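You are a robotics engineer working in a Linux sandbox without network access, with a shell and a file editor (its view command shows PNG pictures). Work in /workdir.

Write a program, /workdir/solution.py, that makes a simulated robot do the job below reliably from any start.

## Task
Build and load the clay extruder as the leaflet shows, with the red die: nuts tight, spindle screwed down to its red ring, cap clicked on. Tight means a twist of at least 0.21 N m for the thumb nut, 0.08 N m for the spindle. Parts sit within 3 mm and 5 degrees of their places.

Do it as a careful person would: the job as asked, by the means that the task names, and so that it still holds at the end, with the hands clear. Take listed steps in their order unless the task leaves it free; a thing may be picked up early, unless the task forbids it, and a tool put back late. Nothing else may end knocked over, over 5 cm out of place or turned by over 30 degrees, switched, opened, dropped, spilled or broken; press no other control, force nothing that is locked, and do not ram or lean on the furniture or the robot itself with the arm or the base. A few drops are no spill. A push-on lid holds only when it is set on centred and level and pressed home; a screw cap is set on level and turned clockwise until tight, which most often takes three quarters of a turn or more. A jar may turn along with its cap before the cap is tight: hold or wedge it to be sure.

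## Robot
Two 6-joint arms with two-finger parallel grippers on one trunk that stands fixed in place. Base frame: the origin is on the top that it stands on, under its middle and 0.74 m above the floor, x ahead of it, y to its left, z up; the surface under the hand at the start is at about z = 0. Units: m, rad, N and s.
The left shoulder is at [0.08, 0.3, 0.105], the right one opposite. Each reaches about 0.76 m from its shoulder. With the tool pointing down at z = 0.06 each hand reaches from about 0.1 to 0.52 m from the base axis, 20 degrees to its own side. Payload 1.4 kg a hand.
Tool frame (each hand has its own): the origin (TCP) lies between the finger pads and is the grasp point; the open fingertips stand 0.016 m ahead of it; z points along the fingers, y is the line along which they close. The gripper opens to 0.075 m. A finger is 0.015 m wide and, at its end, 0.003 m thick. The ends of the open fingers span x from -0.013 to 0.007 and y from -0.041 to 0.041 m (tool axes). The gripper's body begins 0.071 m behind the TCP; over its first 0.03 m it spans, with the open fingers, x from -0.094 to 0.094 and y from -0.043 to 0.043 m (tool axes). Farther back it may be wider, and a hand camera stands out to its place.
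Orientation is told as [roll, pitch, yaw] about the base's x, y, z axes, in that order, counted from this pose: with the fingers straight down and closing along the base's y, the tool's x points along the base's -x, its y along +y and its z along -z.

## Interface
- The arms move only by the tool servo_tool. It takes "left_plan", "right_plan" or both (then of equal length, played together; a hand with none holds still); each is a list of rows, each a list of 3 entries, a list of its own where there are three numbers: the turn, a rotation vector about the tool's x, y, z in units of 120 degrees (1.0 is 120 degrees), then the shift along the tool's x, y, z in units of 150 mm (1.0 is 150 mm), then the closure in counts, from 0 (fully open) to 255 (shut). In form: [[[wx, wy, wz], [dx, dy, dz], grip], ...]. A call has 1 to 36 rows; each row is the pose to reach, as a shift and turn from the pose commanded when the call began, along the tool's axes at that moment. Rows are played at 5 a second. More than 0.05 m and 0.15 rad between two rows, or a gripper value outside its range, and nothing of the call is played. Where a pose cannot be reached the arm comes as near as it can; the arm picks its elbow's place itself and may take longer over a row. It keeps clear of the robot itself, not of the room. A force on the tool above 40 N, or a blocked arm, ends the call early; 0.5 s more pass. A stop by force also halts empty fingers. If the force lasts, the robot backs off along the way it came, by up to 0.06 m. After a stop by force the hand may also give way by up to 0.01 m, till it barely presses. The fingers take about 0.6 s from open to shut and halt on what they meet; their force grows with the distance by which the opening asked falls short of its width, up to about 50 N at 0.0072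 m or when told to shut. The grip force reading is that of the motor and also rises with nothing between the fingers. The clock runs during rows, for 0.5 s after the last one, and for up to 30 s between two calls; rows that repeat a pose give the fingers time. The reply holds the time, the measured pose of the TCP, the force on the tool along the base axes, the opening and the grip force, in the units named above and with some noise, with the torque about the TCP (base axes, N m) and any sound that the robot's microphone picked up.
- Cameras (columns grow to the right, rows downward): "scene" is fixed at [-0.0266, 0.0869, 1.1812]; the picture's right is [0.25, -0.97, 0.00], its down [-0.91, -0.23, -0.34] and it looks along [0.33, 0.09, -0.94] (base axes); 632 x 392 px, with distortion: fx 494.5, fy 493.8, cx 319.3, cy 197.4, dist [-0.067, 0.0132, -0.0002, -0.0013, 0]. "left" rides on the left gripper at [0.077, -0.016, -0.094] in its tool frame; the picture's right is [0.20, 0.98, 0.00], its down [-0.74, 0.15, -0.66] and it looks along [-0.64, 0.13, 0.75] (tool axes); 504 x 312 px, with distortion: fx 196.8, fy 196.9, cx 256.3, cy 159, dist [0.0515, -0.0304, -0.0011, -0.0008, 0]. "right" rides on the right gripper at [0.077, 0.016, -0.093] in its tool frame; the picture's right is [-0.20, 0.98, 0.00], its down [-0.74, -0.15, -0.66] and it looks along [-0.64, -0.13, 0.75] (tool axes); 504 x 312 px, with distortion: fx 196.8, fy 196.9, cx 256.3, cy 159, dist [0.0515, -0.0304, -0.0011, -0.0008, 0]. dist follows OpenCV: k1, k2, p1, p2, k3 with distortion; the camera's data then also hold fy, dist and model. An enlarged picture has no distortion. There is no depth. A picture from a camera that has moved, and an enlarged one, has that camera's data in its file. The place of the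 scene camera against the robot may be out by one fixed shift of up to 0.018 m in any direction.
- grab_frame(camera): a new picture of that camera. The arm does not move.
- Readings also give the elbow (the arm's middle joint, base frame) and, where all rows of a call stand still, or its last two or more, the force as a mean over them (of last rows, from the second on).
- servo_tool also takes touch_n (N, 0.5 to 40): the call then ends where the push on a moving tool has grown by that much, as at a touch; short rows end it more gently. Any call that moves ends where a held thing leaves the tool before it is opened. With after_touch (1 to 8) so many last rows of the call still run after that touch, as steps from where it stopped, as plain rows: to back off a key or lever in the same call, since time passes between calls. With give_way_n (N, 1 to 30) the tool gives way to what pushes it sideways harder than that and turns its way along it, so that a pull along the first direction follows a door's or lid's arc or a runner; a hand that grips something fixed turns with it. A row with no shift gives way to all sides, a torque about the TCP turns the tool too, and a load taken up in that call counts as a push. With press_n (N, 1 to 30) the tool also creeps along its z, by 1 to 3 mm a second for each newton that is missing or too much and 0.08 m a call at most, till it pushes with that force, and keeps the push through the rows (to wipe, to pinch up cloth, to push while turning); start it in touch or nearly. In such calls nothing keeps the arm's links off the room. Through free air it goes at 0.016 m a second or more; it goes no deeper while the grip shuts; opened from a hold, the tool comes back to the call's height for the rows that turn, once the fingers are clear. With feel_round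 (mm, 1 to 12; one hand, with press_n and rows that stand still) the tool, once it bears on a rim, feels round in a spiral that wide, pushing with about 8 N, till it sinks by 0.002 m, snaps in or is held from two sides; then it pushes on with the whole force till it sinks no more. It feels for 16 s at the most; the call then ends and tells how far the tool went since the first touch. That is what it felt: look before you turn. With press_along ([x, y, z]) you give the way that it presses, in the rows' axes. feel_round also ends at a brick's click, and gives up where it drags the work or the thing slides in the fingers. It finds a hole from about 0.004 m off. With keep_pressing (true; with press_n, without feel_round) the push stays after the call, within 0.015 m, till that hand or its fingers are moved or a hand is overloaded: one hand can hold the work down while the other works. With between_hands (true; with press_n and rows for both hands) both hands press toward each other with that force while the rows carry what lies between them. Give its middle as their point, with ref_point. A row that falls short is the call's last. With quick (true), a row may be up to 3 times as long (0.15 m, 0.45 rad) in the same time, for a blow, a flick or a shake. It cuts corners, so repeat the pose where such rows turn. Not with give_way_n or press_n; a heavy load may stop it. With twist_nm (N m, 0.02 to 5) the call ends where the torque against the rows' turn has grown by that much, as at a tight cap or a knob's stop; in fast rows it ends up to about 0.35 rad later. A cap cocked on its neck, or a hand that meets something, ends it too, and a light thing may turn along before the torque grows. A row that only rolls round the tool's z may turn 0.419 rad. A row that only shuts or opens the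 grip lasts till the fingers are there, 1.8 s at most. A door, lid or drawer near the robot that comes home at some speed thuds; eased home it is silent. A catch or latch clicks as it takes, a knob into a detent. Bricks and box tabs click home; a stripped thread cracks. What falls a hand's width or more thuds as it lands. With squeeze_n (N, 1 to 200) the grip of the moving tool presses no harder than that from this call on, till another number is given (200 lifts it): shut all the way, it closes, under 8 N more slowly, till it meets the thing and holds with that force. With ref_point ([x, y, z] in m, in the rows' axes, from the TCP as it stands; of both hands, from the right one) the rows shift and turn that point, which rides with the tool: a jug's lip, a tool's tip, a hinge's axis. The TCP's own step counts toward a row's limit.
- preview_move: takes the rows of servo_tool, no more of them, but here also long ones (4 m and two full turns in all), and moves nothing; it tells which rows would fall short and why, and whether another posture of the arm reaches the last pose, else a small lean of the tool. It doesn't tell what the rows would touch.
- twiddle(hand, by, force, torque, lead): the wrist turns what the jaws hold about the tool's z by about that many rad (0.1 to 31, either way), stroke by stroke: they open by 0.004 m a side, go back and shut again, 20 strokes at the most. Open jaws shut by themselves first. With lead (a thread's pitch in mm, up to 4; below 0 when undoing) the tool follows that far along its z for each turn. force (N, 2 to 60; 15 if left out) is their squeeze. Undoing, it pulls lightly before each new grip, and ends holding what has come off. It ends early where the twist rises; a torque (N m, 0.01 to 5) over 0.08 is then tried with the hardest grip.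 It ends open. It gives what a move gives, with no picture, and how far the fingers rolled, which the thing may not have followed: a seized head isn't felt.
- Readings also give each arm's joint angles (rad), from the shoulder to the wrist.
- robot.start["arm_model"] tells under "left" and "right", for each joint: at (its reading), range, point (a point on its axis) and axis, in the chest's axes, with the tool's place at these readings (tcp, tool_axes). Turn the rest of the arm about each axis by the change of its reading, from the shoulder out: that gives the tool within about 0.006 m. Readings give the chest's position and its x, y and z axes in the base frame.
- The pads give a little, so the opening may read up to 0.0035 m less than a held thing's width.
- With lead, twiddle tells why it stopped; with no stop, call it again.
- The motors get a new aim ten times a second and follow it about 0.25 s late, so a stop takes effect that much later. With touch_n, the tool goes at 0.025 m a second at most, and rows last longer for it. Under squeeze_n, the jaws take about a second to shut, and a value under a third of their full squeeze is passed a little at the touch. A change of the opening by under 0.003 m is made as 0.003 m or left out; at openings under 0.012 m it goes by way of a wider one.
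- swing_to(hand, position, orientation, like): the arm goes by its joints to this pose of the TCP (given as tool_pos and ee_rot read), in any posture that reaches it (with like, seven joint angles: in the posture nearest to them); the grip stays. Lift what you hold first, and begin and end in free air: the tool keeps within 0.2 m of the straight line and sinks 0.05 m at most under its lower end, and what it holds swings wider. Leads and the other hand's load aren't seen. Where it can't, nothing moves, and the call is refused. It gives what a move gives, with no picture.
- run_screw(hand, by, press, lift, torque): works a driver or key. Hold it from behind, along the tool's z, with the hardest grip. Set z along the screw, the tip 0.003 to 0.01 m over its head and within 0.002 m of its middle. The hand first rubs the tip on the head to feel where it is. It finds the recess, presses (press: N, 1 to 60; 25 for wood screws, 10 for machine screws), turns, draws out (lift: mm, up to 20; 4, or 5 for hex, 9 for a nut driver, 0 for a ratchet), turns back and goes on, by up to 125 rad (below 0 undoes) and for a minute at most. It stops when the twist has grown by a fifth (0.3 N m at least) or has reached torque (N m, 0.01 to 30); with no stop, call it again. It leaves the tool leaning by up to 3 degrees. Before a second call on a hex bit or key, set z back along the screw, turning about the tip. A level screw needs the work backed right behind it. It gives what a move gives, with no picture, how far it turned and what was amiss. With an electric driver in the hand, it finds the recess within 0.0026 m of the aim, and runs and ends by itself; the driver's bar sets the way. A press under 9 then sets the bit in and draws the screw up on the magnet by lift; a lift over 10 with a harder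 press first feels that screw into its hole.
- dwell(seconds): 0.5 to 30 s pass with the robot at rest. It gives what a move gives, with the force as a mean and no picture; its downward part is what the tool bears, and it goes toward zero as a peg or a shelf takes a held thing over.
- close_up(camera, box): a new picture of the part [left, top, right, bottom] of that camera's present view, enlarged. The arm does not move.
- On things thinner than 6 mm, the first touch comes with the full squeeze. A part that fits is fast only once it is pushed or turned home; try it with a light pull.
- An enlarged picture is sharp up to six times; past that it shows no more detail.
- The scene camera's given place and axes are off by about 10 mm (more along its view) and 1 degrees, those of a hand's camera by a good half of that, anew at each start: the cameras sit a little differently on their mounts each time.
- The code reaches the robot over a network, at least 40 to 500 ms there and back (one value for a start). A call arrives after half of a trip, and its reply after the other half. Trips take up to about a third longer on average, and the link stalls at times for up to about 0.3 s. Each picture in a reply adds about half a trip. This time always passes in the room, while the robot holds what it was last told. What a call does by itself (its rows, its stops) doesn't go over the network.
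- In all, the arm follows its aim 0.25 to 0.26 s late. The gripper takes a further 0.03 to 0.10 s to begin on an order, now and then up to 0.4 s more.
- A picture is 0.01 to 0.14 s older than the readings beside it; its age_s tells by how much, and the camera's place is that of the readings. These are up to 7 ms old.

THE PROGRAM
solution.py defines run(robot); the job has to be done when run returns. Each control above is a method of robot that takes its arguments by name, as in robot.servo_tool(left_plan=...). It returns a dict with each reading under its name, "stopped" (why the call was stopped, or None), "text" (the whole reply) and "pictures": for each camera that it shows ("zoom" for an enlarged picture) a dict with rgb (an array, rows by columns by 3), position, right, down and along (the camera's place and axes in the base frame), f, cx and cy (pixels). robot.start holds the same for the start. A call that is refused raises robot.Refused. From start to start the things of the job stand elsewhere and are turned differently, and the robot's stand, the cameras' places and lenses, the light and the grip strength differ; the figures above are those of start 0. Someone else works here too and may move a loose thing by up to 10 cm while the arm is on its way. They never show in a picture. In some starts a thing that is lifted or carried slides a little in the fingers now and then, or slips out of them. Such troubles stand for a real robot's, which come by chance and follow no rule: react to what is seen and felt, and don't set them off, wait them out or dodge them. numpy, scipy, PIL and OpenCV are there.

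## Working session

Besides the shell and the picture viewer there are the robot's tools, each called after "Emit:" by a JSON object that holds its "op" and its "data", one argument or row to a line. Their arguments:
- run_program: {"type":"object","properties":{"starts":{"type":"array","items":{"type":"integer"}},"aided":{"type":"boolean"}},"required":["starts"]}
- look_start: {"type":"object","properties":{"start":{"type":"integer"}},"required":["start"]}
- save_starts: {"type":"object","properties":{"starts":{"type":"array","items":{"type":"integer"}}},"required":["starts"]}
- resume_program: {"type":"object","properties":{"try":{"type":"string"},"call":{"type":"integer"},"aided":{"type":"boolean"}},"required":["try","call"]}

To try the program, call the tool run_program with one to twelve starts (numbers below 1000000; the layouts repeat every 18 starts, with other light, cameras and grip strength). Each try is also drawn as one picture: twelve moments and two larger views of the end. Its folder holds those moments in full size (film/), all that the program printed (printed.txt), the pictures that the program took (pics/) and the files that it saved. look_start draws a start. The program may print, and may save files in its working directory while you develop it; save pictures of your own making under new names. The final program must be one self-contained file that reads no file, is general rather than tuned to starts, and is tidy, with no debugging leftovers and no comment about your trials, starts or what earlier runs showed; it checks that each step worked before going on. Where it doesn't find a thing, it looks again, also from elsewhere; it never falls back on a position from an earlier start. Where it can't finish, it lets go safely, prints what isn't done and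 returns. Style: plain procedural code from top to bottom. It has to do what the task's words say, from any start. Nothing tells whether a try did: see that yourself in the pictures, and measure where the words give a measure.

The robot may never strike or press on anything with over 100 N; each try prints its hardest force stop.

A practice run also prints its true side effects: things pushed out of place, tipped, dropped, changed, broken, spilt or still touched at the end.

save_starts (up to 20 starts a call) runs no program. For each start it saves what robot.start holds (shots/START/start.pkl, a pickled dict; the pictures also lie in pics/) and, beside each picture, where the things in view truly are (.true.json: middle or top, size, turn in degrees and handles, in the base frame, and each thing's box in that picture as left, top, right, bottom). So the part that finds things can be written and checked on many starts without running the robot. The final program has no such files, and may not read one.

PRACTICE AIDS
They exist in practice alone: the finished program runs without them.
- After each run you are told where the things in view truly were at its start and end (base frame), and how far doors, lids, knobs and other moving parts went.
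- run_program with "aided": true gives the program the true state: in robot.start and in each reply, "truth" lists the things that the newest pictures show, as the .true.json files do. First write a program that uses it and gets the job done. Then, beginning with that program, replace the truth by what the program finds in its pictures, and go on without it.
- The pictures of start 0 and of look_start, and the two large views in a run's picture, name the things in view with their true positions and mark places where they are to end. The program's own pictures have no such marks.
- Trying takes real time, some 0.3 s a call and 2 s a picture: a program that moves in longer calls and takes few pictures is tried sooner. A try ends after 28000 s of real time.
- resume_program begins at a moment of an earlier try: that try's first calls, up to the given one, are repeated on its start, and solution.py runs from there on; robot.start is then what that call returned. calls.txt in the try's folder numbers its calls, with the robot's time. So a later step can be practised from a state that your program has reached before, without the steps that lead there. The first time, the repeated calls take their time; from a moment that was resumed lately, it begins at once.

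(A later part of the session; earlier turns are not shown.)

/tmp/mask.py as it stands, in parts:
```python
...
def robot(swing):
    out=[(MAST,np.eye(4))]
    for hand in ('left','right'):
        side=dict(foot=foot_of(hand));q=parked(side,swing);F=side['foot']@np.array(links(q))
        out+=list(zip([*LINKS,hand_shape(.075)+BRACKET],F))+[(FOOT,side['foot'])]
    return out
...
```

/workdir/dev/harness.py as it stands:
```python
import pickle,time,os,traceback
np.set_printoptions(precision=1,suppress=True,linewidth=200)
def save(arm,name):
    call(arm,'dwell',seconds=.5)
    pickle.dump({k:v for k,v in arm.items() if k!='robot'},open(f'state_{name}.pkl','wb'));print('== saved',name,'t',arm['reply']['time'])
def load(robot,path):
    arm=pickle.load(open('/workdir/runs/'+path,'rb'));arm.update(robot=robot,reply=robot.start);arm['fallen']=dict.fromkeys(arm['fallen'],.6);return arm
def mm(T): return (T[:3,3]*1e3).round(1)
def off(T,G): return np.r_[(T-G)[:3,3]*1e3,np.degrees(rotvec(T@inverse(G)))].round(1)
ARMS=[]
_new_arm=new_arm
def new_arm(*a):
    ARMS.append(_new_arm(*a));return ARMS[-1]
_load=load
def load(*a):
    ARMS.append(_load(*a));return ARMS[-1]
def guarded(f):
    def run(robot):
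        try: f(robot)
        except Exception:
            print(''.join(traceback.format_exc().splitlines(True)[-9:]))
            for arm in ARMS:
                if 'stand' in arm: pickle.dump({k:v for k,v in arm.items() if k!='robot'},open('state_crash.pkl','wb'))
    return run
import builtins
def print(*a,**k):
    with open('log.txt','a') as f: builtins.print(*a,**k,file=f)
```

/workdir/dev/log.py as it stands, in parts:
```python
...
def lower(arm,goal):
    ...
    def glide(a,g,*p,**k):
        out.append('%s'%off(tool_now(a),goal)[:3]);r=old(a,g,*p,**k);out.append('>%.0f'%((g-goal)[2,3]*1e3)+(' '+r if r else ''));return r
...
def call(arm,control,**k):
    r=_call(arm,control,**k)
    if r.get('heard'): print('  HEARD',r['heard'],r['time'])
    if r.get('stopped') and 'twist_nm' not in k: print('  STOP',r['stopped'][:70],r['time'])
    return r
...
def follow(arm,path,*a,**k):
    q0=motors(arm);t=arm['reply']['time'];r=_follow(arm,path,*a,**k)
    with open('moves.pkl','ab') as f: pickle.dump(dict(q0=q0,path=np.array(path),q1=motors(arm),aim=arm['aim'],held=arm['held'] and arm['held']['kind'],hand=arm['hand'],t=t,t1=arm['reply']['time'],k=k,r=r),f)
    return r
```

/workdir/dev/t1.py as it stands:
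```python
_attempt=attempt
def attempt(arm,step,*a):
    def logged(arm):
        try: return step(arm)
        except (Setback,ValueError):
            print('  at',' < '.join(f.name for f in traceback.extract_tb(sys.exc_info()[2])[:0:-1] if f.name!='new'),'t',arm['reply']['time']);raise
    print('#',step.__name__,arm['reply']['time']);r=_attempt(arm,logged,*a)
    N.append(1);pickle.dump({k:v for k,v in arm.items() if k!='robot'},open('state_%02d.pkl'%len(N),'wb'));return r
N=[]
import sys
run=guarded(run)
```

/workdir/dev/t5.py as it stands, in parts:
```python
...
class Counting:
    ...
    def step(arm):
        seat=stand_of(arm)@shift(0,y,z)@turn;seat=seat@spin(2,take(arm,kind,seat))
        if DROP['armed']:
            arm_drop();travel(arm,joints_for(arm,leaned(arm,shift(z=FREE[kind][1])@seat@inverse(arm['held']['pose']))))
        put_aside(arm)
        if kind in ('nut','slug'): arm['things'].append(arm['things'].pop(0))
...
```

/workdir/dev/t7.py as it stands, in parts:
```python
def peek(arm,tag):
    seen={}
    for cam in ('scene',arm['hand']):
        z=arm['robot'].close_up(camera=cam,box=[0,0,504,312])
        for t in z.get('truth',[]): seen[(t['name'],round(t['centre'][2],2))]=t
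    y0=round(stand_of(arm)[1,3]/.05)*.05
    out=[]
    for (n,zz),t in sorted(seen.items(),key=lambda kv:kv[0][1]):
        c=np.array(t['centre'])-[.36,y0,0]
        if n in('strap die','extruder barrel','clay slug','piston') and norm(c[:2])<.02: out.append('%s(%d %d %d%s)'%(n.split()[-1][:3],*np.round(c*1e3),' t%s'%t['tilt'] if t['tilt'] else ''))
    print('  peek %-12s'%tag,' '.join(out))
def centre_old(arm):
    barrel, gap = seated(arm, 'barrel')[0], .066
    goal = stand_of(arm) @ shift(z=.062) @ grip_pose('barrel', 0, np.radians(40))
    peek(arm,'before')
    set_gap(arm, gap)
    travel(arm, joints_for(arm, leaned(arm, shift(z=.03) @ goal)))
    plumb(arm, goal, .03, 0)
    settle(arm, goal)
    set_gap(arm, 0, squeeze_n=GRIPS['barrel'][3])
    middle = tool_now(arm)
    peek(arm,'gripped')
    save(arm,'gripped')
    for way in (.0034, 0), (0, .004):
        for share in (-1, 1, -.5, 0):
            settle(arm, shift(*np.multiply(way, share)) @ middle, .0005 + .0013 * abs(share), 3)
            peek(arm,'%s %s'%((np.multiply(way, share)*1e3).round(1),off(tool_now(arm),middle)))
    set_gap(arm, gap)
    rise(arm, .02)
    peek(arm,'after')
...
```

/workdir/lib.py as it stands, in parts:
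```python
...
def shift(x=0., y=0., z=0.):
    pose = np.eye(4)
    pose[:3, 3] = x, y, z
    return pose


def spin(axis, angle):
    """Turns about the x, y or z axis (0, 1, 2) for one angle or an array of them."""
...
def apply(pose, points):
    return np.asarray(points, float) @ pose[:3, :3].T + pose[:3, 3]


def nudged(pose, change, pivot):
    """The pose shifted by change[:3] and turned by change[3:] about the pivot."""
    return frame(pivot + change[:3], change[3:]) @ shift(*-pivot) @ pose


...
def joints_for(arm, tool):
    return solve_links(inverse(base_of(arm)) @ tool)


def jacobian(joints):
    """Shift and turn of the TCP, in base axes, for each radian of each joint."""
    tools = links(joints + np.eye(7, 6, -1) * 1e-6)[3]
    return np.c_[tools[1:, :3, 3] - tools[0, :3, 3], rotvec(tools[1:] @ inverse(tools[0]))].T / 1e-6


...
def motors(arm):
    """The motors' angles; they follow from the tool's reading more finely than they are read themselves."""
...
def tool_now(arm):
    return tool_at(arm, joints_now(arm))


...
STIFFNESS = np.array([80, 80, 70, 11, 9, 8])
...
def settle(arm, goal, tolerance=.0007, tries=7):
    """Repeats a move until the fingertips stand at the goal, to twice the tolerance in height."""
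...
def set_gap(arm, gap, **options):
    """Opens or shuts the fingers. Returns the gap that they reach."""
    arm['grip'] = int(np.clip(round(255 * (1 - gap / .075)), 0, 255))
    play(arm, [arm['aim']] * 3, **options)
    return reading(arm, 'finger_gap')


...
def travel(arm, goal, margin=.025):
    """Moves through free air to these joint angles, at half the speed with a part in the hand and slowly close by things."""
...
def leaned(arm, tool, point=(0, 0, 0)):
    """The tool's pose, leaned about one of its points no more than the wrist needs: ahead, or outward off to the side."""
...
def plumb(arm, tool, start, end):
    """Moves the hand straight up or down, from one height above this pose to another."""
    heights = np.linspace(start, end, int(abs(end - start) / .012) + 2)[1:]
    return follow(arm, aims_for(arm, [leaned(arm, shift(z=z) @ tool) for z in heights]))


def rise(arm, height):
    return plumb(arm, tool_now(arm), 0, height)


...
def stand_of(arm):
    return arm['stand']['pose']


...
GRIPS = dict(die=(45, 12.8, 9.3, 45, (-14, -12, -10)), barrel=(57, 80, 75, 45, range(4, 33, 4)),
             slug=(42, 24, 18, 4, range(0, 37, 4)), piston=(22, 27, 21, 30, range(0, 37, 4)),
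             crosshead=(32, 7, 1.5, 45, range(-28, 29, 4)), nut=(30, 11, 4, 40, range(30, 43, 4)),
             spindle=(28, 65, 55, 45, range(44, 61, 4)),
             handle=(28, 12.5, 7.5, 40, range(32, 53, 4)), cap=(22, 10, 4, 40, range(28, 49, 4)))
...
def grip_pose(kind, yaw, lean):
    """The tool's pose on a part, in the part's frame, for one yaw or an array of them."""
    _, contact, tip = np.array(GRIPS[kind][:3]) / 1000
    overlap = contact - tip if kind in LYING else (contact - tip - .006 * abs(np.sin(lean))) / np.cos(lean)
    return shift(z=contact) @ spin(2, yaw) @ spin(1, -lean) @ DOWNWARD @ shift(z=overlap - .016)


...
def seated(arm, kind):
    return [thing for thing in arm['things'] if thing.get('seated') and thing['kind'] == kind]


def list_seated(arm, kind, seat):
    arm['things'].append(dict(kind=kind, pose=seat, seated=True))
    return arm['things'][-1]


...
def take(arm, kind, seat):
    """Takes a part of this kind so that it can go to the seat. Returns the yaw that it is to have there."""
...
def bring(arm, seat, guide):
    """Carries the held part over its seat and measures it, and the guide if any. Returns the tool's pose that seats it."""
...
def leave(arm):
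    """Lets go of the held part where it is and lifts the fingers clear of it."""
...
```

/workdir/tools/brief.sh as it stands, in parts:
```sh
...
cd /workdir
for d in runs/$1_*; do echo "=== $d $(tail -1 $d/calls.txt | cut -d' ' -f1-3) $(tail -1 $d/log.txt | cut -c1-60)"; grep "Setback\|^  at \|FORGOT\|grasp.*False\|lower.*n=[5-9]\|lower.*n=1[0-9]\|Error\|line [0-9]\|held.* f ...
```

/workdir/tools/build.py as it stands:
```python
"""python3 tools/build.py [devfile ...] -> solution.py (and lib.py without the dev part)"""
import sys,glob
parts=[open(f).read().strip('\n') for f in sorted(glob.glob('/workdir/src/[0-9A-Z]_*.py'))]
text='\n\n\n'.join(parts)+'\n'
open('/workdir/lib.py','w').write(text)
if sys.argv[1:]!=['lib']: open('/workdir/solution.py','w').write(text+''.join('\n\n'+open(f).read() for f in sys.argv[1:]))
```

```bash
cd /workdir; for s in 132 133 134 135 136; do echo == $s; grep "peek\|Setback\|Error" runs/087_start$s/log.txt | cut -c1-170; done
```

```text
== 132
  peek slug         die(0 0 60) slu(-1 -1 83) bar(0 0 105)
  peek slug         die(0 0 60) slu(-1 -1 83) bar(0 0 105) slu(1 2 113)
  peek before       die(0 0 60) slu(-1 -1 83) bar(0 0 105) slu(1 2 113)
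  peek gripped      die(0 0 60) slu(-1 -1 83) bar(0 1 105) slu(1 2 113)
  peek [-3.4 -0. ] [-1.9  0.6  0.  -0.  -0.2  0.1] die(-1 0 60) slu(-1 -1 83) bar(-2 1 105 t1) slu(0 2 113)
  peek [3.4 0. ] [ 2.2  0.3  0.3 -0.   0.2  0.1] die(1 0 60) slu(0 -1 83) bar(2 1 105 t1) slu(2 2 113)
  peek [-1.7 -0. ] [-0.4  0.   0.   0.  -0.2  0. ] die(0 0 60) slu(-1 0 83) bar(0 1 105) slu(1 2 113)
  peek [0. 0.] [-0.4  0.   0.   0.  -0.2  0. ] die(0 0 60) slu(-1 0 83) bar(0 1 105) slu(1 2 113)
  peek [-0. -4.] [-0.1 -2.5  0.   0.4  0.   0.3] die(0 0 60) slu(-1 0 83) bar(0 0 105) slu(1 2 113)
  peek [0. 4.] [ 0.   1.9  0.2 -0.2 -0.  -0.2] die(0 1 60) slu(-1 0 83) bar(0 2 105 t1) slu(1 2 113)
  peek [-0. -2.] [-0.1 -1.9  0.1  0.1  0.   0.1] die(0 1 60) slu(-1 0 83) bar(0 0 105) slu(1 2 113)
  peek [0. 0.] [-0.2  0.   0.3  0.1  0.1 -0.2] die(0 1 60) slu(-1 0 83) bar(0 1 105) slu(1 2 113)
  peek after        die(0 1 60) slu(-1 0 83) bar(-1 1 105) slu(1 2 113)
== 133
  peek slug         die(0 0 60) slu(1 1 83) bar(1 -1 105)
  peek slug         die(0 0 60) slu(1 1 83) bar(0 -1 105) slu(0 2 113)
  peek before       die(0 0 60) slu(1 1 83) bar(0 -1 105) slu(0 2 113)
  peek gripped      die(0 0 60) slu(1 1 83) bar(0 -1 105) slu(0 2 113)
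  peek [-3.4 -0. ] [-2.2  0.1 -0.   0.  -0.2  0.1] die(0 0 60) slu(0 1 83) bar(-1 0 105) slu(0 2 113)
  peek [3.4 0. ] [ 2.4  0.1  0.1  0.1 -0.  -0.3] die(1 0 60 t1) slu(1 1 83 t1) bar(2 0 105 t1) slu(1 2 113 t1)
  peek [-1.7 -0. ] [-0.9  0.3  0.  -0.  -0.  -0.1] die(0 0 60) slu(0 1 83) bar(0 -1 105) slu(0 2 113)
  peek [0. 0.] [-0.3  0.2 -0.1  0.   0.  -0. ] die(0 0 60) slu(0 1 83) bar(0 -1 105) slu(0 2 113)
  peek [-0. -4.] [-0.3 -2.2  0.1  0.4 -0.   0.4] die(0 -1 60) slu(0 1 83) bar(0 -2 105) slu(0 1 113)
  peek [0. 4.] [-0.4  2.4  0.1 -0.2  0.  -0.2] die(0 0 60) slu(0 1 83) bar(0 1 105) slu(0 1 113)
  peek [-0. -2.] [-0.3 -1.  -0.3  0.1  0.1  0.2] die(0 0 60) slu(0 1 83) bar(0 -1 105) slu(0 1 113)
  peek [0. 0.] [-0.3 -0.2 -0.3  0.2  0.1  0.2] die(0 0 60) slu(0 1 83) bar(0 -1 105) slu(0 1 113)
  peek after        die(0 0 60) slu(0 1 83) bar(0 -1 105) slu(0 1 113)
== 134
  peek slug         die(0 0 60) slu(1 0 83) bar(-1 -1 105)
  peek slug         die(0 0 60) slu(1 0 83) bar(0 0 105) slu(0 1 113)
  peek before       die(0 0 60) slu(1 0 83) bar(0 0 105) slu(0 1 113)
  peek gripped      die(0 0 60) slu(1 0 83) bar(0 0 105) slu(0 1 113)
  peek [-3.4 -0. ] [-1.7 -0.3  0.3 -0.1 -0.1 -0. ] die(-1 0 60) slu(1 1 83) bar(-2 0 105) slu(-1 1 113)
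  peek [3.4 0. ] [ 2.3 -0.1  0.2  0.3  0.2 -0.2] die(0 0 60) slu(2 0 83) bar(1 0 105) slu(1 1 113)
  peek [-1.7 -0. ] [-0.7 -0.4  0.1  0.   0.  -0.1] die(0 0 60) slu(2 1 83) bar(-1 0 105) slu(0 1 113)
  peek [0. 0.] [-0.  -0.  -0.  -0.1 -0.1 -0.1] die(0 0 60) slu(2 1 83) bar(-1 1 105) slu(0 1 113)
  peek [-0. -4.] [ 0.3 -1.5  0.1  0.4  0.1  0.5] die(0 0 60) slu(2 1 83) bar(0 0 105) slu(0 1 113)
  peek [0. 4.] [ 0.3  2.1  0.3 -0.4  0.  -0.3] die(0 0 60) slu(2 1 83) bar(0 1 105 t1) slu(0 1 113)
  peek [-0. -2.] [-0.1 -0.7 -0.2  0.2  0.   0.3] die(0 0 60) slu(2 1 83) bar(0 1 105) slu(0 1 113)
  peek [0. 0.] [-0.1  0.1 -0.2  0.3 -0.1  0.1] die(0 0 60) slu(2 1 83) bar(0 1 105) slu(0 1 113)
  peek after        die(0 0 60) slu(2 1 83) bar(0 1 105) slu(0 1 113)
== 135
  peek slug         die(-1 0 60) slu(0 3 83) bar(-1 0 105)
  peek slug         die(-1 0 60) slu(-2 1 83) bar(0 0 105) slu(0 3 113)
  peek before       die(-1 0 60) slu(-2 1 83) bar(0 0 105) slu(0 3 113)
  peek gripped      die(0 0 60) slu(-2 1 83) bar(1 0 105) slu(0 2 113)
  peek [-3.4 -0. ] [-1.7 -0.3  0.2  0.1 -0.1 -0.2] die(-1 0 60) slu(-2 1 83) bar(-1 0 105) slu(0 2 113)
  peek [3.4 0. ] [ 1.9 -0.8  0.3  0.1  0.4  0.2] die(1 0 60) slu(-1 1 83) bar(2 0 105 t1) slu(1 2 113)
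  peek [-1.7 -0. ] [-0.1  0.2 -0.   0.1 -0.2 -0.1] die(1 0 60) slu(-1 1 83) bar(1 0 105) slu(1 2 113)
  peek [0. 0.] [-0.1  0.2 -0.   0.1 -0.2 -0.1] die(1 0 60) slu(-1 1 83) bar(1 0 105) slu(1 2 113)
  peek [-0. -4.] [-0.1 -1.8 -0.   0.3 -0.1  0. ] die(1 0 60) slu(-1 1 83) bar(0 -1 105) slu(1 2 113)
  peek [0. 4.] [ 0.2  2.  -0.  -0.4 -0.1 -0.2] die(1 0 60) slu(-1 1 83) bar(1 1 105 t1) slu(1 2 113)
  peek [-0. -2.] [ 0.4 -0.8 -0.   0.3 -0.1  0.1] die(1 0 60) slu(-1 1 83) bar(1 0 105) slu(1 2 113)
  peek [0. 0.] [ 0.3  0.1  0.1  0.  -0.1 -0.1] die(1 0 60) slu(-1 1 83) bar(1 0 105) slu(1 2 113)
  peek after        die(1 0 60) slu(-1 1 83) bar(1 0 105) slu(1 2 113)
== 136
  peek slug         die(0 0 60) slu(0 0 83) bar(0 0 105)
  peek slug         die(0 0 60) slu(0 0 83) bar(0 0 105) slu(-2 0 113)
  peek before       die(0 0 60) slu(0 0 83) bar(0 0 105) slu(-2 0 113)
  peek gripped      die(0 0 60) slu(0 0 83) bar(0 -1 105) slu(-2 0 113)
  peek [-3.4 -0. ] [-1.5 -0.1  0.3  0.2 -0.3 -0.2] die(-1 0 60) slu(-1 0 83) bar(-1 -1 105 t1) slu(-2 0 113)
  peek [3.4 0. ] [ 3.3  0.3  0.4 -0.3  0.   0.1] die(1 0 60 t1) slu(1 0 83 t1) bar(2 0 105 t1) slu(0 0 113 t1)
  peek [-1.7 -0. ] [-0.8 -0.2  0.4 -0.  -0.1  0. ] die(0 -1 60) slu(0 0 83) bar(-1 -1 105) slu(-1 -1 113)
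  peek [0. 0.] [-0.4 -0.4  0.3 -0.1 -0.1 -0. ] die(0 -1 60) slu(0 0 83) bar(-1 -1 105) slu(-1 -1 113)
  peek [-0. -4.] [ 0.2 -2.3  0.1  0.3  0.   0.2] die(0 -1 60) slu(0 0 83) bar(0 -2 105 t1) slu(-1 -1 113)
  peek [0. 4.] [ 0.3  2.4  0.1 -0.3  0.1 -0.1] die(0 0 60) slu(0 0 83) bar(1 0 105) slu(-1 0 113)
  peek [-0. -2.] [-0.1 -0.7  0.4  0.2 -0.1  0.2] die(0 0 60) slu(0 0 83) bar(0 -1 105) slu(-1 0 113)
  peek [0. 0.] [ 0.3 -0.   0.2  0.1  0.  -0.1] die(0 0 60) slu(0 0 83) bar(0 -1 105) slu(-1 0 113)
  peek after        die(0 0 60) slu(0 0 83) bar(0 -1 105) slu(-1 0 113)
```

```bash
cd /workdir; python3 - <<'E'
s=open('dev/t7.py').read()
s=s[:s.index('def centre_old')]
s+='''
_att=attempt
def attempt(arm,step,*a):
    r=_att(arm,step,*a)
    if step.__name__ not in('calibrate','take_stock','seat_die','seat_barrel'): peek(arm,step.__name__)
    return r
def seat_piston(arm):
    kind='piston'
    seat = stand_of(arm) @ shift(z=.128)
    seat = seat @ spin(2, take(arm, kind, seat))
    goal = bring(arm, seat, arm['stand'])
    peek(arm,'p brought')
    save(arm,'piston')
    lower(arm, goal)
    peek(arm,'p lowered')
    leave(arm)
    peek(arm,'p left')
    list_seated(arm, 'piston', seat)
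    call(arm,'dwell',seconds=30)
STEPS=STEPS[:5]+(('p',seat_piston),)+STEPS[6:]
'''
open('dev/t8.py','w').write(s)
E
python3 tools/build.py dev/harness.py dev/log.py dev/t1.py dev/t8.py && python3 -c "import solution"
```

```text
(no output)
```

Emit:
{"op": "run_program", "data": {
  "starts": [132,133],
  "aided": true
}}

```text
start 132: the program ran to its end; ended at 2177 s after 1043 calls; force stops 0; side effects: none; picture: runs/088_start132/film.png
truly, at the start (base frame, m): strap die middle [0.099, 0.466, 0.008], turned 156.0 degrees; extruder barrel middle [0.491, 0.329, 0.043], turned 177.0 degrees; clay slug middle [0.394, 0.632, 0.015], turned -59.0 degrees; clay slug middle [0.488, 0.572, 0.015], turned 80.0 degrees; piston middle [0.433, 0.501, 0.018], turned -159.0 degrees; crosshead middle [0.104, 0.117, 0.007], turned 132.0 degrees; wing handle middle [0.217, 0.324, 0.009], turned 25.0 degrees; thumb nut middle [0.468, 0.189, 0.008], turned -18.0 degrees; thumb nut middle [0.282, 0.038, 0.008], turned -96.0 degrees; spindle middle [0.502, 0.058, 0.013], turned -73.0 degrees; lock cap middle [0.173, 0.217, 0.009], turned 27.0 degrees; coil die middle [0.265, 0.61, 0.008], turned -70.0 degrees; long ware board middle [0.48, -0.2, 0.006], turned -88.0 degrees; star die middle [0.255, 0.43, 0.008], turned -70.0 degrees; bagged clay middle [0.45, 0.85, 0.043], turned -94.0 degrees; spindle block middle [0.425, 0.1, 0.017], turned -90.0 degrees
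truly, at the end (base frame, m): strap die middle [0.36, 0.301, 0.06], turned 90.0 degrees; extruder barrel middle [0.359, 0.301, 0.105], turned 177.0 degrees; clay slug middle [0.36, 0.299, 0.113], turned -95.0 degrees; clay slug middle [0.36, 0.303, 0.083], turned 41.0 degrees; piston middle [0.359, 0.3, 0.146], turned 170.0 degrees; crosshead middle [0.361, 0.3, 0.174], turned 90.0 degrees; wing handle middle [0.361, 0.3, 0.248], turned 90.0 degrees; thumb nut middle [0.36, 0.356, 0.189], turned -7.0 degrees; thumb nut middle [0.36, 0.244, 0.189], turned -44.0 degrees; spindle middle [0.361, 0.3, 0.215], turned -113.0 degrees; lock cap middle [0.361, 0.3, 0.266], turned 117.0 degrees; star die middle [0.255, 0.43, 0.008], turned -70.0 degrees; coil die middle [0.265, 0.61, 0.008], turned -70.0 degrees

start 133: the program ran to its end; ended at 2456 s after 1024 calls; force stops 0; side effects: none; picture: runs/088_start133/film.png
truly, at the start (base frame, m): strap die middle [0.232, 0.298, 0.008], turned -24.0 degrees; extruder barrel middle [0.149, 0.429, 0.043], turned 46.0 degrees; clay slug middle [0.473, 0.282, 0.015], turned -59.0 degrees; clay slug middle [0.362, 0.603, 0.015], turned -4.0 degrees; piston middle [0.463, 0.561, 0.018], turned 74.0 degrees; crosshead middle [0.158, 0.078, 0.007], turned -6.0 degrees; wing handle middle [0.207, 0.179, 0.009], turned -36.0 degrees; thumb nut middle [0.464, 0.361, 0.008], turned 102.0 degrees; thumb nut middle [0.311, 0.169, 0.008], turned 78.0 degrees; spindle middle [0.524, 0.174, 0.013], turned 5.0 degrees; lock cap middle [0.274, 0.073, 0.009], turned 115.0 degrees; long ware board middle [0.48, -0.2, 0.006], turned -88.0 degrees; star die middle [0.255, 0.43, 0.008], turned -70.0 degrees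; spindle block middle [0.425, 0.1, 0.017], turned -90.0 degrees; leaflet middle [0.636, 0.525, 0.133], turned -89.0 degrees; coil die middle [0.265, 0.61, 0.008], turned -70.0 degrees
truly, at the end (base frame, m): strap die middle [0.36, 0.3, 0.06], turned 91.0 degrees; extruder barrel middle [0.36, 0.3, 0.105], turned -46.0 degrees; clay slug middle [0.358, 0.299, 0.113], turned -90.0 degrees; clay slug middle [0.359, 0.299, 0.083], turned -50.0 degrees; piston middle [0.359, 0.3, 0.146], turned 44.0 degrees; crosshead middle [0.36, 0.3, 0.174], turned 90.0 degrees; wing handle middle [0.36, 0.3, 0.248], turned -90.0 degrees; thumb nut middle [0.36, 0.356, 0.189], turned 56.0 degrees; thumb nut middle [0.36, 0.244, 0.189], turned 120.0 degrees; spindle middle [0.36, 0.3, 0.215], turned -133.0 degrees; lock cap middle [0.36, 0.3, 0.266], turned 159.0 degrees; star die middle [0.255, 0.43, 0.008], turned -70.0 degrees; coil die middle [0.265, 0.61, 0.008], turned -70.0 degrees
```

```bash
cd /workdir; for s in 132 133; do echo == $s; grep "peek\|Setback\|Error\|lower [pn]" runs/088_start$s/log.txt | sed 's/^[0-9!~ ]*//' | cut -c1-190; done
```

```text
== 132
peek load_slug    die(-1 0 60) slu(1 1 83) bar(-1 0 105)
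peek load_slug    die(-1 0 60) slu(0 3 83) bar(0 0 105) slu(0 -2 113)
peek centre_slugs die(0 1 60) slu(0 3 83) bar(-1 1 105) slu(0 -1 113)
peek p brought    die(0 1 60) slu(0 3 83) bar(-1 1 105) slu(0 -1 113) pis(-2 2 170 t1)
lower piston n=1 sight [-0.6 -0.3 -0.3] [ 0.5  0.2 20.7] >14 [ 0.8 -0.3 12.7] >6 [ 0.6 -0.4  4.5] >-2 [-0.6 -0.4 -0.3  0.1  0.1 -0.1] [-0.8  0.9 -0.5]
peek p lowered    die(0 1 60) slu(0 3 83) bar(-1 1 105) slu(0 -1 113) pis(-1 0 146 t1)
peek p left       die(0 1 60) slu(0 3 83) bar(-1 1 105) slu(0 -1 113) pis(-1 0 146)
peek seat_piston  die(0 1 60) slu(0 3 83) bar(-1 1 105) slu(0 -1 113) pis(-1 0 146)
peek seat_crosshead die(0 1 60) slu(0 3 83) bar(-1 1 105) slu(0 -1 113) pis(-1 0 146)
lower nut n=2 sight [-0.4 -0.4 -0.6] [ 0.5  1.5 11.4] >5 [-0.   2.3  7.9] >3 [-0.1  2.1  7.8] >11 [ 0.4 -0.3 10.8] >5 [ 1.1 -1.6  3.6] >-2 [ 0.3 -0.5 -0.6 -0.1 -0.2 -0.1] [-0.1  0.1  0.2]
peek fasten_nut   die(0 1 60) slu(0 3 83) bar(-1 1 105) slu(0 -1 113) pis(-1 0 146)
lower nut n=6 sight [-1.1 -1.  -1. ] [ 0.9  1.1 10. ] >5 [0.9 1.8 7.8] >3 [0.9 1.9 7.8] >11 [-0.5 -0.4 11.8] >5 [-0.7  0.6  7.7] >3 [-0.7  0.5  7.6] >11 [ 1.4  2.3 10.6] >5 [0.7 2.6 7.6] >3 
peek fasten_nut   die(0 1 60) slu(0 3 83) bar(-1 1 105) slu(0 -1 113) pis(-1 0 146)
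peek fasten_spindle die(0 1 60) slu(0 3 83) bar(-1 1 105) slu(0 -1 113) pis(-1 0 146)
peek seat_handle  die(0 1 60) slu(0 3 83) bar(-1 1 105) slu(0 -1 113) pis(-1 0 146)
peek square_handle die(0 1 60) slu(0 3 83) bar(-1 1 105) slu(0 -1 113) pis(-1 0 146)
peek click_cap    die(0 1 60) slu(0 3 83) bar(-1 1 105) slu(0 -1 113) pis(-1 0 146)
peek stand_back   die(0 1 60) slu(0 3 83) bar(-1 1 105) slu(0 -1 113) pis(-1 0 146)
== 133
peek load_slug    die(1 0 60) slu(0 0 83) bar(1 -1 105)
peek load_slug    die(1 0 60) slu(0 0 83) bar(1 0 105) slu(-2 -1 113)
peek centre_slugs die(0 0 60) slu(-1 -1 83) bar(0 -1 105) slu(-2 -1 113)
peek p brought    die(0 0 60) slu(-1 -1 83) bar(0 -1 105) slu(-2 -1 113) pis(0 1 167)
lower piston n=1 sight [-0.3  0.6 -0.4] [-0.7  0.5 20.4] >14 [ 1.1 -0.1 10.3] >6 [0.9 0.2 2.6] >-2 [-0.4  0.5 -0.4 -0.2 -0.2  0.1] [2.6 0.1 2.3]
peek p lowered    die(0 0 60) slu(-1 -1 83) bar(0 0 105) slu(-2 -1 113) pis(-1 0 146 t1)
peek p left       die(0 0 60) slu(-1 -1 83) bar(0 0 105) slu(-2 -1 113) pis(-1 0 146)
peek seat_piston  die(0 0 60) slu(-1 -1 83) bar(0 0 105) slu(-2 -1 113) pis(-1 0 146)
peek seat_crosshead die(0 0 60) slu(-1 -1 83) bar(0 0 105) slu(-2 -1 113) pis(-1 0 146)
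lower nut n=1 sight [ 0.9  0.2 -1.1] [ 0.6  0.8 10.1] >5 [0.2 1.1 1.2] >-2 [-0.1  0.9 -1.1 -0.   0.2 -0.4] [1.2 0.3 2.1]
peek fasten_nut   die(0 0 60) slu(-1 -1 83) bar(0 0 105) slu(-2 -1 113) pis(-1 0 146)
lower nut n=1 sight [ 0.9 -0.  -0.9] [ 0.9  0.6 10.5] >5 [1.2 0.3 2.2] >-2 [ 0.5  0.8 -0.9 -0.   0.3 -0.9] [ 1.1 -1.6  1.2]
peek fasten_nut   die(0 0 60) slu(-1 -1 83) bar(0 0 105) slu(-2 -1 113) pis(-1 0 146)
peek fasten_spindle die(0 0 60) slu(-1 -1 83) bar(0 0 105) slu(-2 -1 113) pis(-1 0 146)
peek seat_handle  die(0 0 60) slu(-1 -1 83) bar(0 0 105) slu(-2 -1 113) pis(-1 0 146)
peek square_handle die(0 0 60) slu(-1 -1 83) bar(0 0 105) slu(-2 -1 113) pis(-1 0 146)
peek click_cap    die(0 0 60) slu(-1 -1 83) bar(0 0 105) slu(-2 -1 113) pis(-1 0 146)
peek stand_back   die(0 0 60) slu(-1 -1 83) bar(0 0 105) slu(-2 -1 113) pis(-1 0 146)
```

```bash
cd /workdir
for r in 088_start132 087_start135 087_start134; do echo $r; grep -n "^#" runs/$r/log.txt | head -8; ls runs/$r/*.pkl | tr '\n' ' '; echo; done
python3 - <<'E'
import re
for r in ('088_start132','087_start135','087_start134','087_start132','088_start133'):
    t=[l.split()[2] for l in open(f'runs/{r}/log.txt') if l.startswith('# centre')][0]
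    L=[l.strip() for l in open(f'runs/{r}/calls.txt')]
    print(r,t,[l for l in L if abs(float(l.split()[1])-float(t))<1.6])
E
```

```text
088_start132
1:# calibrate 39.3
2:# take_stock 136.6
3:# seat_die 136.6
11:# seat_barrel 205.4
20:# load_slug 244.4
30:# load_slug 291.4
41:# centre_slugs 351.6
44:# seat_piston 388.5
runs/088_start132/moves.pkl runs/088_start132/state_01.pkl runs/088_start132/state_02.pkl runs/088_start132/state_03.pkl runs/088_start132/state_04.pkl runs/088_start132/state_05.pkl runs/088_start132/state_06.pkl runs/088_start132/state_07.pkl runs/088_start132/state_08.pkl runs/088_start132/state_09.pkl runs/088_start132/state_10.pkl runs/088_start132/state_11.pkl runs/088_start132/state_12.pkl runs/088_start132/state_13.pkl runs/088_start132/state_14.pkl runs/088_start132/state_15.pkl runs/088_start132/state_16.pkl runs/088_start132/state_piston.pkl 
087_start135
1:# calibrate 19.8
2:# take_stock 132.4
3:# seat_die 132.4
15:# seat_barrel 226.6
23:# load_slug2 285.5
33:# load_slug2 338.2
42:# centre_old 387.1
55:# stand_back 430.4
runs/087_start135/moves.pkl runs/087_start135/state_01.pkl runs/087_start135/state_02.pkl runs/087_start135/state_03.pkl runs/087_start135/state_04.pkl runs/087_start135/state_05.pkl runs/087_start135/state_06.pkl runs/087_start135/state_07.pkl runs/087_start135/state_08.pkl runs/087_start135/state_gripped.pkl 
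087_start134
1:# calibrate 14.8
2:# take_stock 136.5
3:# seat_die 136.5
13:# seat_barrel 202.9
21:# load_slug2 254.4
32:# load_slug2 304.0
42:# centre_old 353.8
55:# stand_back 401.2
runs/087_start134/moves.pkl runs/087_start134/state_01.pkl runs/087_start134/state_02.pkl runs/087_start134/state_03.pkl runs/087_start134/state_04.pkl runs/087_start134/state_05.pkl runs/087_start134/state_06.pkl runs/087_start134/state_07.pkl runs/087_start134/state_08.pkl runs/087_start134/state_gripped.pkl 
088_start132 351.6 ['232 351.6 s servo_tool', '233 351.7 s close_up', '234 351.9 s close_up', '235 352.1 s close_up']
087_start135 387.1 ['237 387.1 s servo_tool', '238 387.2 s close_up', '239 387.4 s close_up', '240 387.5 s close_up', '241 387.7 s close_up', '242 387.9 s close_up']
087_start134 353.8 ['224 353.8 s servo_tool', '225 353.9 s close_up', '226 354.0 s close_up', '227 354.2 s close_up', '228 354.3 s close_up', '229 354.4 s close_up']
087_start132 347.5 ['226 347.5 s servo_tool', '227 347.6 s close_up', '228 347.8 s close_up', '229 348.0 s close_up', '230 348.1 s close_up', '231 348.3 s close_up']
088_start133 556.9 ['338 556.9 s servo_tool', '339 557.2 s close_up', '340 557.6 s close_up', '341 558.0 s close_up']
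```

```bash
cd /workdir; python3 - <<'E'
s=open('dev/t7.py').read()
s=s[:s.index('def centre_old')].replace("' t%s'%t['tilt'] if t['tilt'] else '')","(' t%s'%t['tilt'] if t['tilt'] else '')+(' y%d'%t['yaw'] if n=='strap die' else ''))")
open('dev/peek.py','w').write(s)
open('dev/t9.py','w').write('''
STATES={351.6:'088_start132',387.1:'087_start135',353.8:'087_start134',347.5:'087_start132',556.9:'088_start133'}
def run(robot):
    key=min(STATES,key=lambda t:abs(t-robot.start['time']))
    arm=load(robot,STATES[key]+'/state_06.pkl');arm['fallen']={}
    barrel, gap = seated(arm, 'barrel')[0], .066
    goal = stand_of(arm) @ shift(z=.062) @ grip_pose('barrel', 0, np.radians(40))
    peek(arm,'before')
    set_gap(arm, gap)
    travel(arm, joints_for(arm, leaned(arm, shift(z=.03) @ goal)))
    plumb(arm, goal, .03, 0)
    settle(arm, goal)
    set_gap(arm, 0, squeeze_n=GRIPS['barrel'][3])
    middle, angles = tool_now(arm), motors(arm)
    lever = apply(stand_of(arm), [0, 0, .07]) - middle[:3, 3]
    peek(arm,'gripped')
    for F in (1,2,3.5):
        for force in F*np.array([(-1,0,0),(1,0,0),(0,1,0),(0,-1,0)]):
            follow(arm, [angles + jacobian(angles).T @ np.r_[force, np.cross(lever, force)] / STIFFNESS])
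            peek(arm,'%s %s'%(force[:2],off(tool_now(arm),middle)))
            settle(arm, middle, .001, 2)
        peek(arm,'back %s'%off(tool_now(arm),middle))
    set_gap(arm, gap)
    rise(arm, .02)
    peek(arm,'after')
run=guarded(run)
''')
E
python3 tools/build.py dev/harness.py dev/log.py dev/peek.py dev/t9.py && python3 -c "import solution"
```

```text
(no output)
```

Emit:
{"op": "resume_program", "data": {
  "try": "088_start132",
  "call": 232,
  "aided": true
}}

```text
start 132: the program ran to its end; ended at 404 s after 66 calls; force stops 0; side effects: none; picture: runs/089_start132/film.png
truly, at the start (base frame, m): strap die middle [0.099, 0.466, 0.008], turned 156.0 degrees; extruder barrel middle [0.491, 0.329, 0.043], turned 177.0 degrees; clay slug middle [0.394, 0.632, 0.015], turned -59.0 degrees; clay slug middle [0.488, 0.572, 0.015], turned 80.0 degrees; piston middle [0.433, 0.501, 0.018], turned -159.0 degrees; crosshead middle [0.104, 0.117, 0.007], turned 132.0 degrees; wing handle middle [0.217, 0.324, 0.009], turned 25.0 degrees; thumb nut middle [0.468, 0.189, 0.008], turned -18.0 degrees; thumb nut middle [0.282, 0.038, 0.008], turned -96.0 degrees; spindle middle [0.502, 0.058, 0.013], turned -73.0 degrees; lock cap middle [0.173, 0.217, 0.009], turned 27.0 degrees; coil die middle [0.265, 0.61, 0.008], turned -70.0 degrees; long ware board middle [0.48, -0.2, 0.006], turned -88.0 degrees; star die middle [0.255, 0.43, 0.008], turned -70.0 degrees; bagged clay middle [0.45, 0.85, 0.043], turned -94.0 degrees; spindle block middle [0.425, 0.1, 0.017], turned -90.0 degrees
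truly, at the end (base frame, m): strap die middle [0.36, 0.299, 0.06], turned 90.0 degrees; extruder barrel middle [0.36, 0.3, 0.105], turned 177.0 degrees; clay slug middle [0.361, 0.298, 0.113], turned -94.0 degrees; clay slug middle [0.361, 0.301, 0.083], turned 41.0 degrees; piston middle [0.433, 0.501, 0.018], turned -159.0 degrees; crosshead middle [0.104, 0.117, 0.007], turned 132.0 degrees; wing handle middle [0.217, 0.324, 0.009], turned 25.0 degrees; thumb nut middle [0.468, 0.189, 0.008], turned -18.0 degrees; thumb nut middle [0.282, 0.038, 0.008], turned -96.0 degrees; spindle middle [0.502, 0.058, 0.013], turned -73.0 degrees; lock cap middle [0.173, 0.217, 0.009], turned 27.0 degrees; star die middle [0.255, 0.43, 0.008], turned -70.0 degrees; spindle block middle [0.425, 0.1, 0.017], turned -90.0 degrees; coil die middle [0.265, 0.61, 0.008], turned -70.0 degrees; leaflet middle [0.656, 0.493, 0.133], turned -88.0 degrees
```

```bash
cd /workdir; d=$(ls -d runs/089*); echo $d; cat $d/log.txt | cut -c1-190
```

```text
runs/089_start132
  peek before       die(-1 0 60 y90) slu(0 3 83) bar(0 0 105) slu(0 -2 113)
  peek gripped      die(-1 0 60 y90) slu(0 3 83) bar(0 1 105) slu(0 -2 113)
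  peek [-1  0] [-0.2 -0.  -0.2 -0.   0.1 -0. ] die(-1 0 60 y90) slu(0 3 83) bar(0 1 105) slu(0 -2 113)
  peek [1 0] [ 1.  -0.2  1.5 -0.  -0.2 -0.1] die(0 0 60 y90) slu(1 3 83) bar(0 1 106) slu(1 -1 113)
  peek [0 1] [0.1 1.1 0.3 0.3 0.  0.1] die(0 1 60 y91) slu(0 3 83) bar(0 1 105) slu(1 -1 113)
  peek [ 0 -1] [ 0.  -0.9 -0.  -0.   0.  -0.3] die(0 1 60 y91) slu(0 3 83) bar(0 1 105) slu(1 -1 113)
  peek back [ 0.  -0.9 -0.  -0.   0.  -0.3] die(0 1 60 y91) slu(0 3 83) bar(0 1 105) slu(1 -1 113)
  peek [-2  0] [-0.4  0.6 -0.4  0.2  0.1  0. ] die(0 1 60 y91) slu(0 3 83) bar(0 1 105) slu(1 -1 113)
  peek [2 0] [ 1.2  0.7  1.   0.  -0.3 -0. ] die(0 1 60 y91) slu(1 3 83) bar(1 1 105) slu(1 -1 113)
  peek [0 2] [ 0.4  2.   0.2  0.5 -0.   0.1] die(0 1 60 y91) slu(1 3 83) bar(0 2 105) slu(1 -1 113)
  peek [ 0 -2] [-0.2 -1.9  0.  -0.3  0.1 -0.4] die(0 0 60 y91) slu(1 3 83) bar(-1 0 105) slu(1 -2 113)
  peek back [-0.2  0.2 -0.   0.1  0.  -0.1] die(0 0 60 y91) slu(1 2 83) bar(0 1 105) slu(1 -2 113)
  peek [-3.5  0. ] [-0.9  1.1 -0.6  0.1  0.4  0.1] die(0 0 60 y91) slu(0 3 83) bar(-1 1 105) slu(1 -1 113)
  peek [3.5 0. ] [ 2.1 -0.2  1.6  0.  -0.6 -0.2] die(1 0 60 y91) slu(1 2 83) bar(1 1 106) slu(1 -2 113)
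  peek [0.  3.5] [ 0.5  2.9  0.1  0.6 -0.1  0.3] die(0 1 60 y91) slu(1 3 83) bar(0 2 105) slu(1 -1 113)
  peek [ 0.  -3.5] [-0.2 -3.5  0.3 -0.6 -0.  -0.8] die(0 -1 60 y90) slu(1 1 83) bar(0 -1 105 t1) slu(1 -3 113)
  peek back [ 0.2 -0.1  0.1 -0.3 -0.  -0.1] die(0 -1 60 y90) slu(1 1 83) bar(0 0 105 t1) slu(1 -2 113)
  peek after        die(0 -1 60 y90) slu(1 1 83) bar(0 0 105) slu(1 -2 113)
```

```bash
cd /workdir; python3 - <<'E'
s=open('dev/t9.py').read()
a=s.index('    for F in (1,2,3.5):');b=s.index('    set_gap(arm, gap)\n    rise')
s=s[:a]+'''    for way in (.0034, 0), (0, .007):
        for share in (-1, 1, -1, .5, 0):
            settle(arm, shift(*np.multiply(way, share)) @ middle, .0005 + .0013 * abs(share), 3)
            peek(arm,'%s %s'%((np.multiply(way, share)*1e3).round(1),off(tool_now(arm),middle)))
'''+s[b:]
open('dev/t9a.py','w').write(s)
E
python3 tools/build.py dev/harness.py dev/log.py dev/peek.py dev/t9a.py && python3 -c "import solution"
```

```text
(no output)
```

Emit:
{"op": "resume_program", "data": {
  "try": "088_start132",
  "call": 232,
  "aided": true
}}

```text
start 132: the program ran to its end; ended at 405 s after 59 calls; force stops 0; side effects: none; picture: runs/090_start132/film.png
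truly, at the start (base frame, m): strap die middle [0.099, 0.466, 0.008], turned 156.0 degrees; extruder barrel middle [0.491, 0.329, 0.043], turned 177.0 degrees; clay slug middle [0.394, 0.632, 0.015], turned -59.0 degrees; clay slug middle [0.488, 0.572, 0.015], turned 80.0 degrees; piston middle [0.433, 0.501, 0.018], turned -159.0 degrees; crosshead middle [0.104, 0.117, 0.007], turned 132.0 degrees; wing handle middle [0.217, 0.324, 0.009], turned 25.0 degrees; thumb nut middle [0.468, 0.189, 0.008], turned -18.0 degrees; thumb nut middle [0.282, 0.038, 0.008], turned -96.0 degrees; spindle middle [0.502, 0.058, 0.013], turned -73.0 degrees; lock cap middle [0.173, 0.217, 0.009], turned 27.0 degrees; coil die middle [0.265, 0.61, 0.008], turned -70.0 degrees; long ware board middle [0.48, -0.2, 0.006], turned -88.0 degrees; star die middle [0.255, 0.43, 0.008], turned -70.0 degrees; bagged clay middle [0.45, 0.85, 0.043], turned -94.0 degrees; spindle block middle [0.425, 0.1, 0.017], turned -90.0 degrees
truly, at the end (base frame, m): strap die middle [0.359, 0.3, 0.06], turned 91.0 degrees; extruder barrel middle [0.359, 0.3, 0.105], turned 177.0 degrees; clay slug middle [0.36, 0.299, 0.113], turned -93.0 degrees; piston middle [0.433, 0.501, 0.018], turned -159.0 degrees; crosshead middle [0.104, 0.117, 0.007], turned 132.0 degrees; wing handle middle [0.217, 0.324, 0.009], turned 25.0 degrees; thumb nut middle [0.468, 0.189, 0.008], turned -18.0 degrees; thumb nut middle [0.282, 0.038, 0.008], turned -96.0 degrees; spindle middle [0.502, 0.058, 0.013], turned -73.0 degrees; lock cap middle [0.173, 0.217, 0.009], turned 27.0 degrees; star die middle [0.255, 0.43, 0.008], turned -70.0 degrees; spindle block middle [0.425, 0.1, 0.017], turned -90.0 degrees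; coil die middle [0.265, 0.61, 0.008], turned -70.0 degrees; leaflet middle [0.656, 0.493, 0.133], turned -88.0 degrees
```

```bash
cd /workdir; d=$(ls -d runs/090*); echo $d; cat $d/log.txt | cut -c1-190
```

```text
runs/090_start132
  peek before       die(-1 0 60 y90) bar(0 0 105) slu(0 -2 113)
  peek gripped      die(-1 0 60 y90) bar(0 1 105) slu(0 -2 113)
  peek [-3.4 -0. ] [-1.2  0.5  0.   0.  -0.3  0.1] die(-1 0 60 y90) bar(-1 1 105 t1) slu(0 -1 113)
  peek [3.4 0. ] [2.3 0.3 0.2 0.  0.4 0. ] die(0 0 60 y90) bar(1 1 105 t1) slu(1 -1 113)
  peek [-3.4 -0. ] [-1.4 -0.8  0.3  0.1 -0.3 -0.1] die(-1 0 60 y90) bar(-2 1 105 t1) slu(0 -1 113)
  peek [1.7 0. ] [1.  0.5 0.4 0.  0.2 0.1] die(-1 0 60 y90) bar(0 1 105) slu(0 -1 113)
  peek [0. 0.] [ 0.4 -0.4  0.3  0.  -0.1 -0.1] die(-1 0 60 y90) bar(0 1 105) slu(0 -1 113)
  peek [-0. -7.] [-0.  -3.8  0.   0.7 -0.   0.4] die(-1 0 60 y90) bar(-1 -1 105) slu(0 -2 113)
  peek [0. 7.] [ 0.   2.3  0.6 -0.8 -0.1 -0.6] die(0 1 60 y91) bar(0 2 105 t1) slu(0 0 113)
  peek [-0. -7.] [-0.1 -3.4  0.3  0.8 -0.   0.3] die(-1 0 60 y92) bar(-1 -1 105) slu(0 -1 113)
  peek [0.  3.5] [ 0.   0.6  0.3 -0.5  0.  -0.6] die(-1 0 60 y91) bar(-1 1 105 t1) slu(0 -1 113)
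  peek [0. 0.] [-0.3 -0.3  0.2  0.1 -0.  -0.1] die(-1 0 60 y91) bar(-1 0 105) slu(0 -1 113)
  peek after        die(-1 0 60 y91) bar(-1 0 105) slu(0 -1 113)
```

```bash
cd /workdir; python3 - <<'E'
s=open('dev/t9.py').read()
a=s.index('    for F in (1,2,3.5):');b=s.index('    set_gap(arm, gap)\n    rise')
s=s[:a]+'''    def pend(x,y,h):
        g=shift(x,y)@middle
        return nudged(g,np.r_[0,0,0,y/h,-x/h,0],g[:3,3])
    for tag,way,h in ('y7 h.2',(0,.007),.2),('y7 h.12',(0,.007),.12),('y9 h.2',(0,.009),.2),('x4 h.2',(.004,0),.2),('x5 h.2',(.005,0),.2):
        for share in (-1, 1):
            glide(arm,pend(*np.multiply(way, share),h))
            peek(arm,'%s %d %s'%(tag,share,off(tool_now(arm),middle)))
        settle(arm,middle,.001,3)
        peek(arm,'back %s'%off(tool_now(arm),middle))
    for force in np.array([(0,-3,1.5),(0,3,1.5),(-3,0,2.5),(3,0,0)]):
        follow(arm, [angles + jacobian(angles).T @ np.r_[force, np.cross(lever, force)] / STIFFNESS])
        peek(arm,'%s %s'%(force,off(tool_now(arm),middle)))
    settle(arm, middle, .001, 2)
'''+s[b:]
open('dev/t9a.py','w').write(s)
E
grep -n "def nudged" -A5 src/*.py; python3 tools/build.py dev/harness.py dev/log.py dev/peek.py dev/t9a.py && python3 -c "import solution"
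```

```text
src/1_geometry.py:53:def nudged(pose, change, pivot):
src/1_geometry.py-54-    """The pose shifted by change[:3] and turned by change[3:] about the pivot."""
src/1_geometry.py-55-    return frame(pivot + change[:3], change[3:]) @ shift(*-pivot) @ pose
src/1_geometry.py-56-
src/1_geometry.py-57-
src/1_geometry.py-58-def heading(pose):
```

Emit:
{"op": "resume_program", "data": {
  "try": "088_start132",
  "call": 233,
  "aided": true
}}

```text
start 132: the program ran to its end; ended at 402 s after 72 calls; force stops 0; side effects: none; picture: runs/091_start132/film.png
truly, at the start (base frame, m): strap die middle [0.099, 0.466, 0.008], turned 156.0 degrees; extruder barrel middle [0.491, 0.329, 0.043], turned 177.0 degrees; clay slug middle [0.394, 0.632, 0.015], turned -59.0 degrees; clay slug middle [0.488, 0.572, 0.015], turned 80.0 degrees; piston middle [0.433, 0.501, 0.018], turned -159.0 degrees; crosshead middle [0.104, 0.117, 0.007], turned 132.0 degrees; wing handle middle [0.217, 0.324, 0.009], turned 25.0 degrees; thumb nut middle [0.468, 0.189, 0.008], turned -18.0 degrees; thumb nut middle [0.282, 0.038, 0.008], turned -96.0 degrees; spindle middle [0.502, 0.058, 0.013], turned -73.0 degrees; lock cap middle [0.173, 0.217, 0.009], turned 27.0 degrees; coil die middle [0.265, 0.61, 0.008], turned -70.0 degrees; long ware board middle [0.48, -0.2, 0.006], turned -88.0 degrees; star die middle [0.255, 0.43, 0.008], turned -70.0 degrees; bagged clay middle [0.45, 0.85, 0.043], turned -94.0 degrees; spindle block middle [0.425, 0.1, 0.017], turned -90.0 degrees
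truly, at the end (base frame, m): strap die middle [0.36, 0.3, 0.06], turned 88.0 degrees; extruder barrel middle [0.36, 0.301, 0.105], turned 177.0 degrees; clay slug middle [0.361, 0.3, 0.113], turned -96.0 degrees; piston middle [0.433, 0.501, 0.018], turned -159.0 degrees; crosshead middle [0.104, 0.117, 0.007], turned 132.0 degrees; wing handle middle [0.217, 0.324, 0.009], turned 25.0 degrees; thumb nut middle [0.468, 0.189, 0.008], turned -18.0 degrees; thumb nut middle [0.282, 0.038, 0.008], turned -96.0 degrees; spindle middle [0.502, 0.058, 0.013], turned -73.0 degrees; lock cap middle [0.173, 0.217, 0.009], turned 27.0 degrees; star die middle [0.255, 0.43, 0.008], turned -70.0 degrees; spindle block middle [0.425, 0.1, 0.017], turned -90.0 degrees; coil die middle [0.265, 0.61, 0.008], turned -70.0 degrees; leaflet middle [0.656, 0.493, 0.133], turned -88.0 degrees
```

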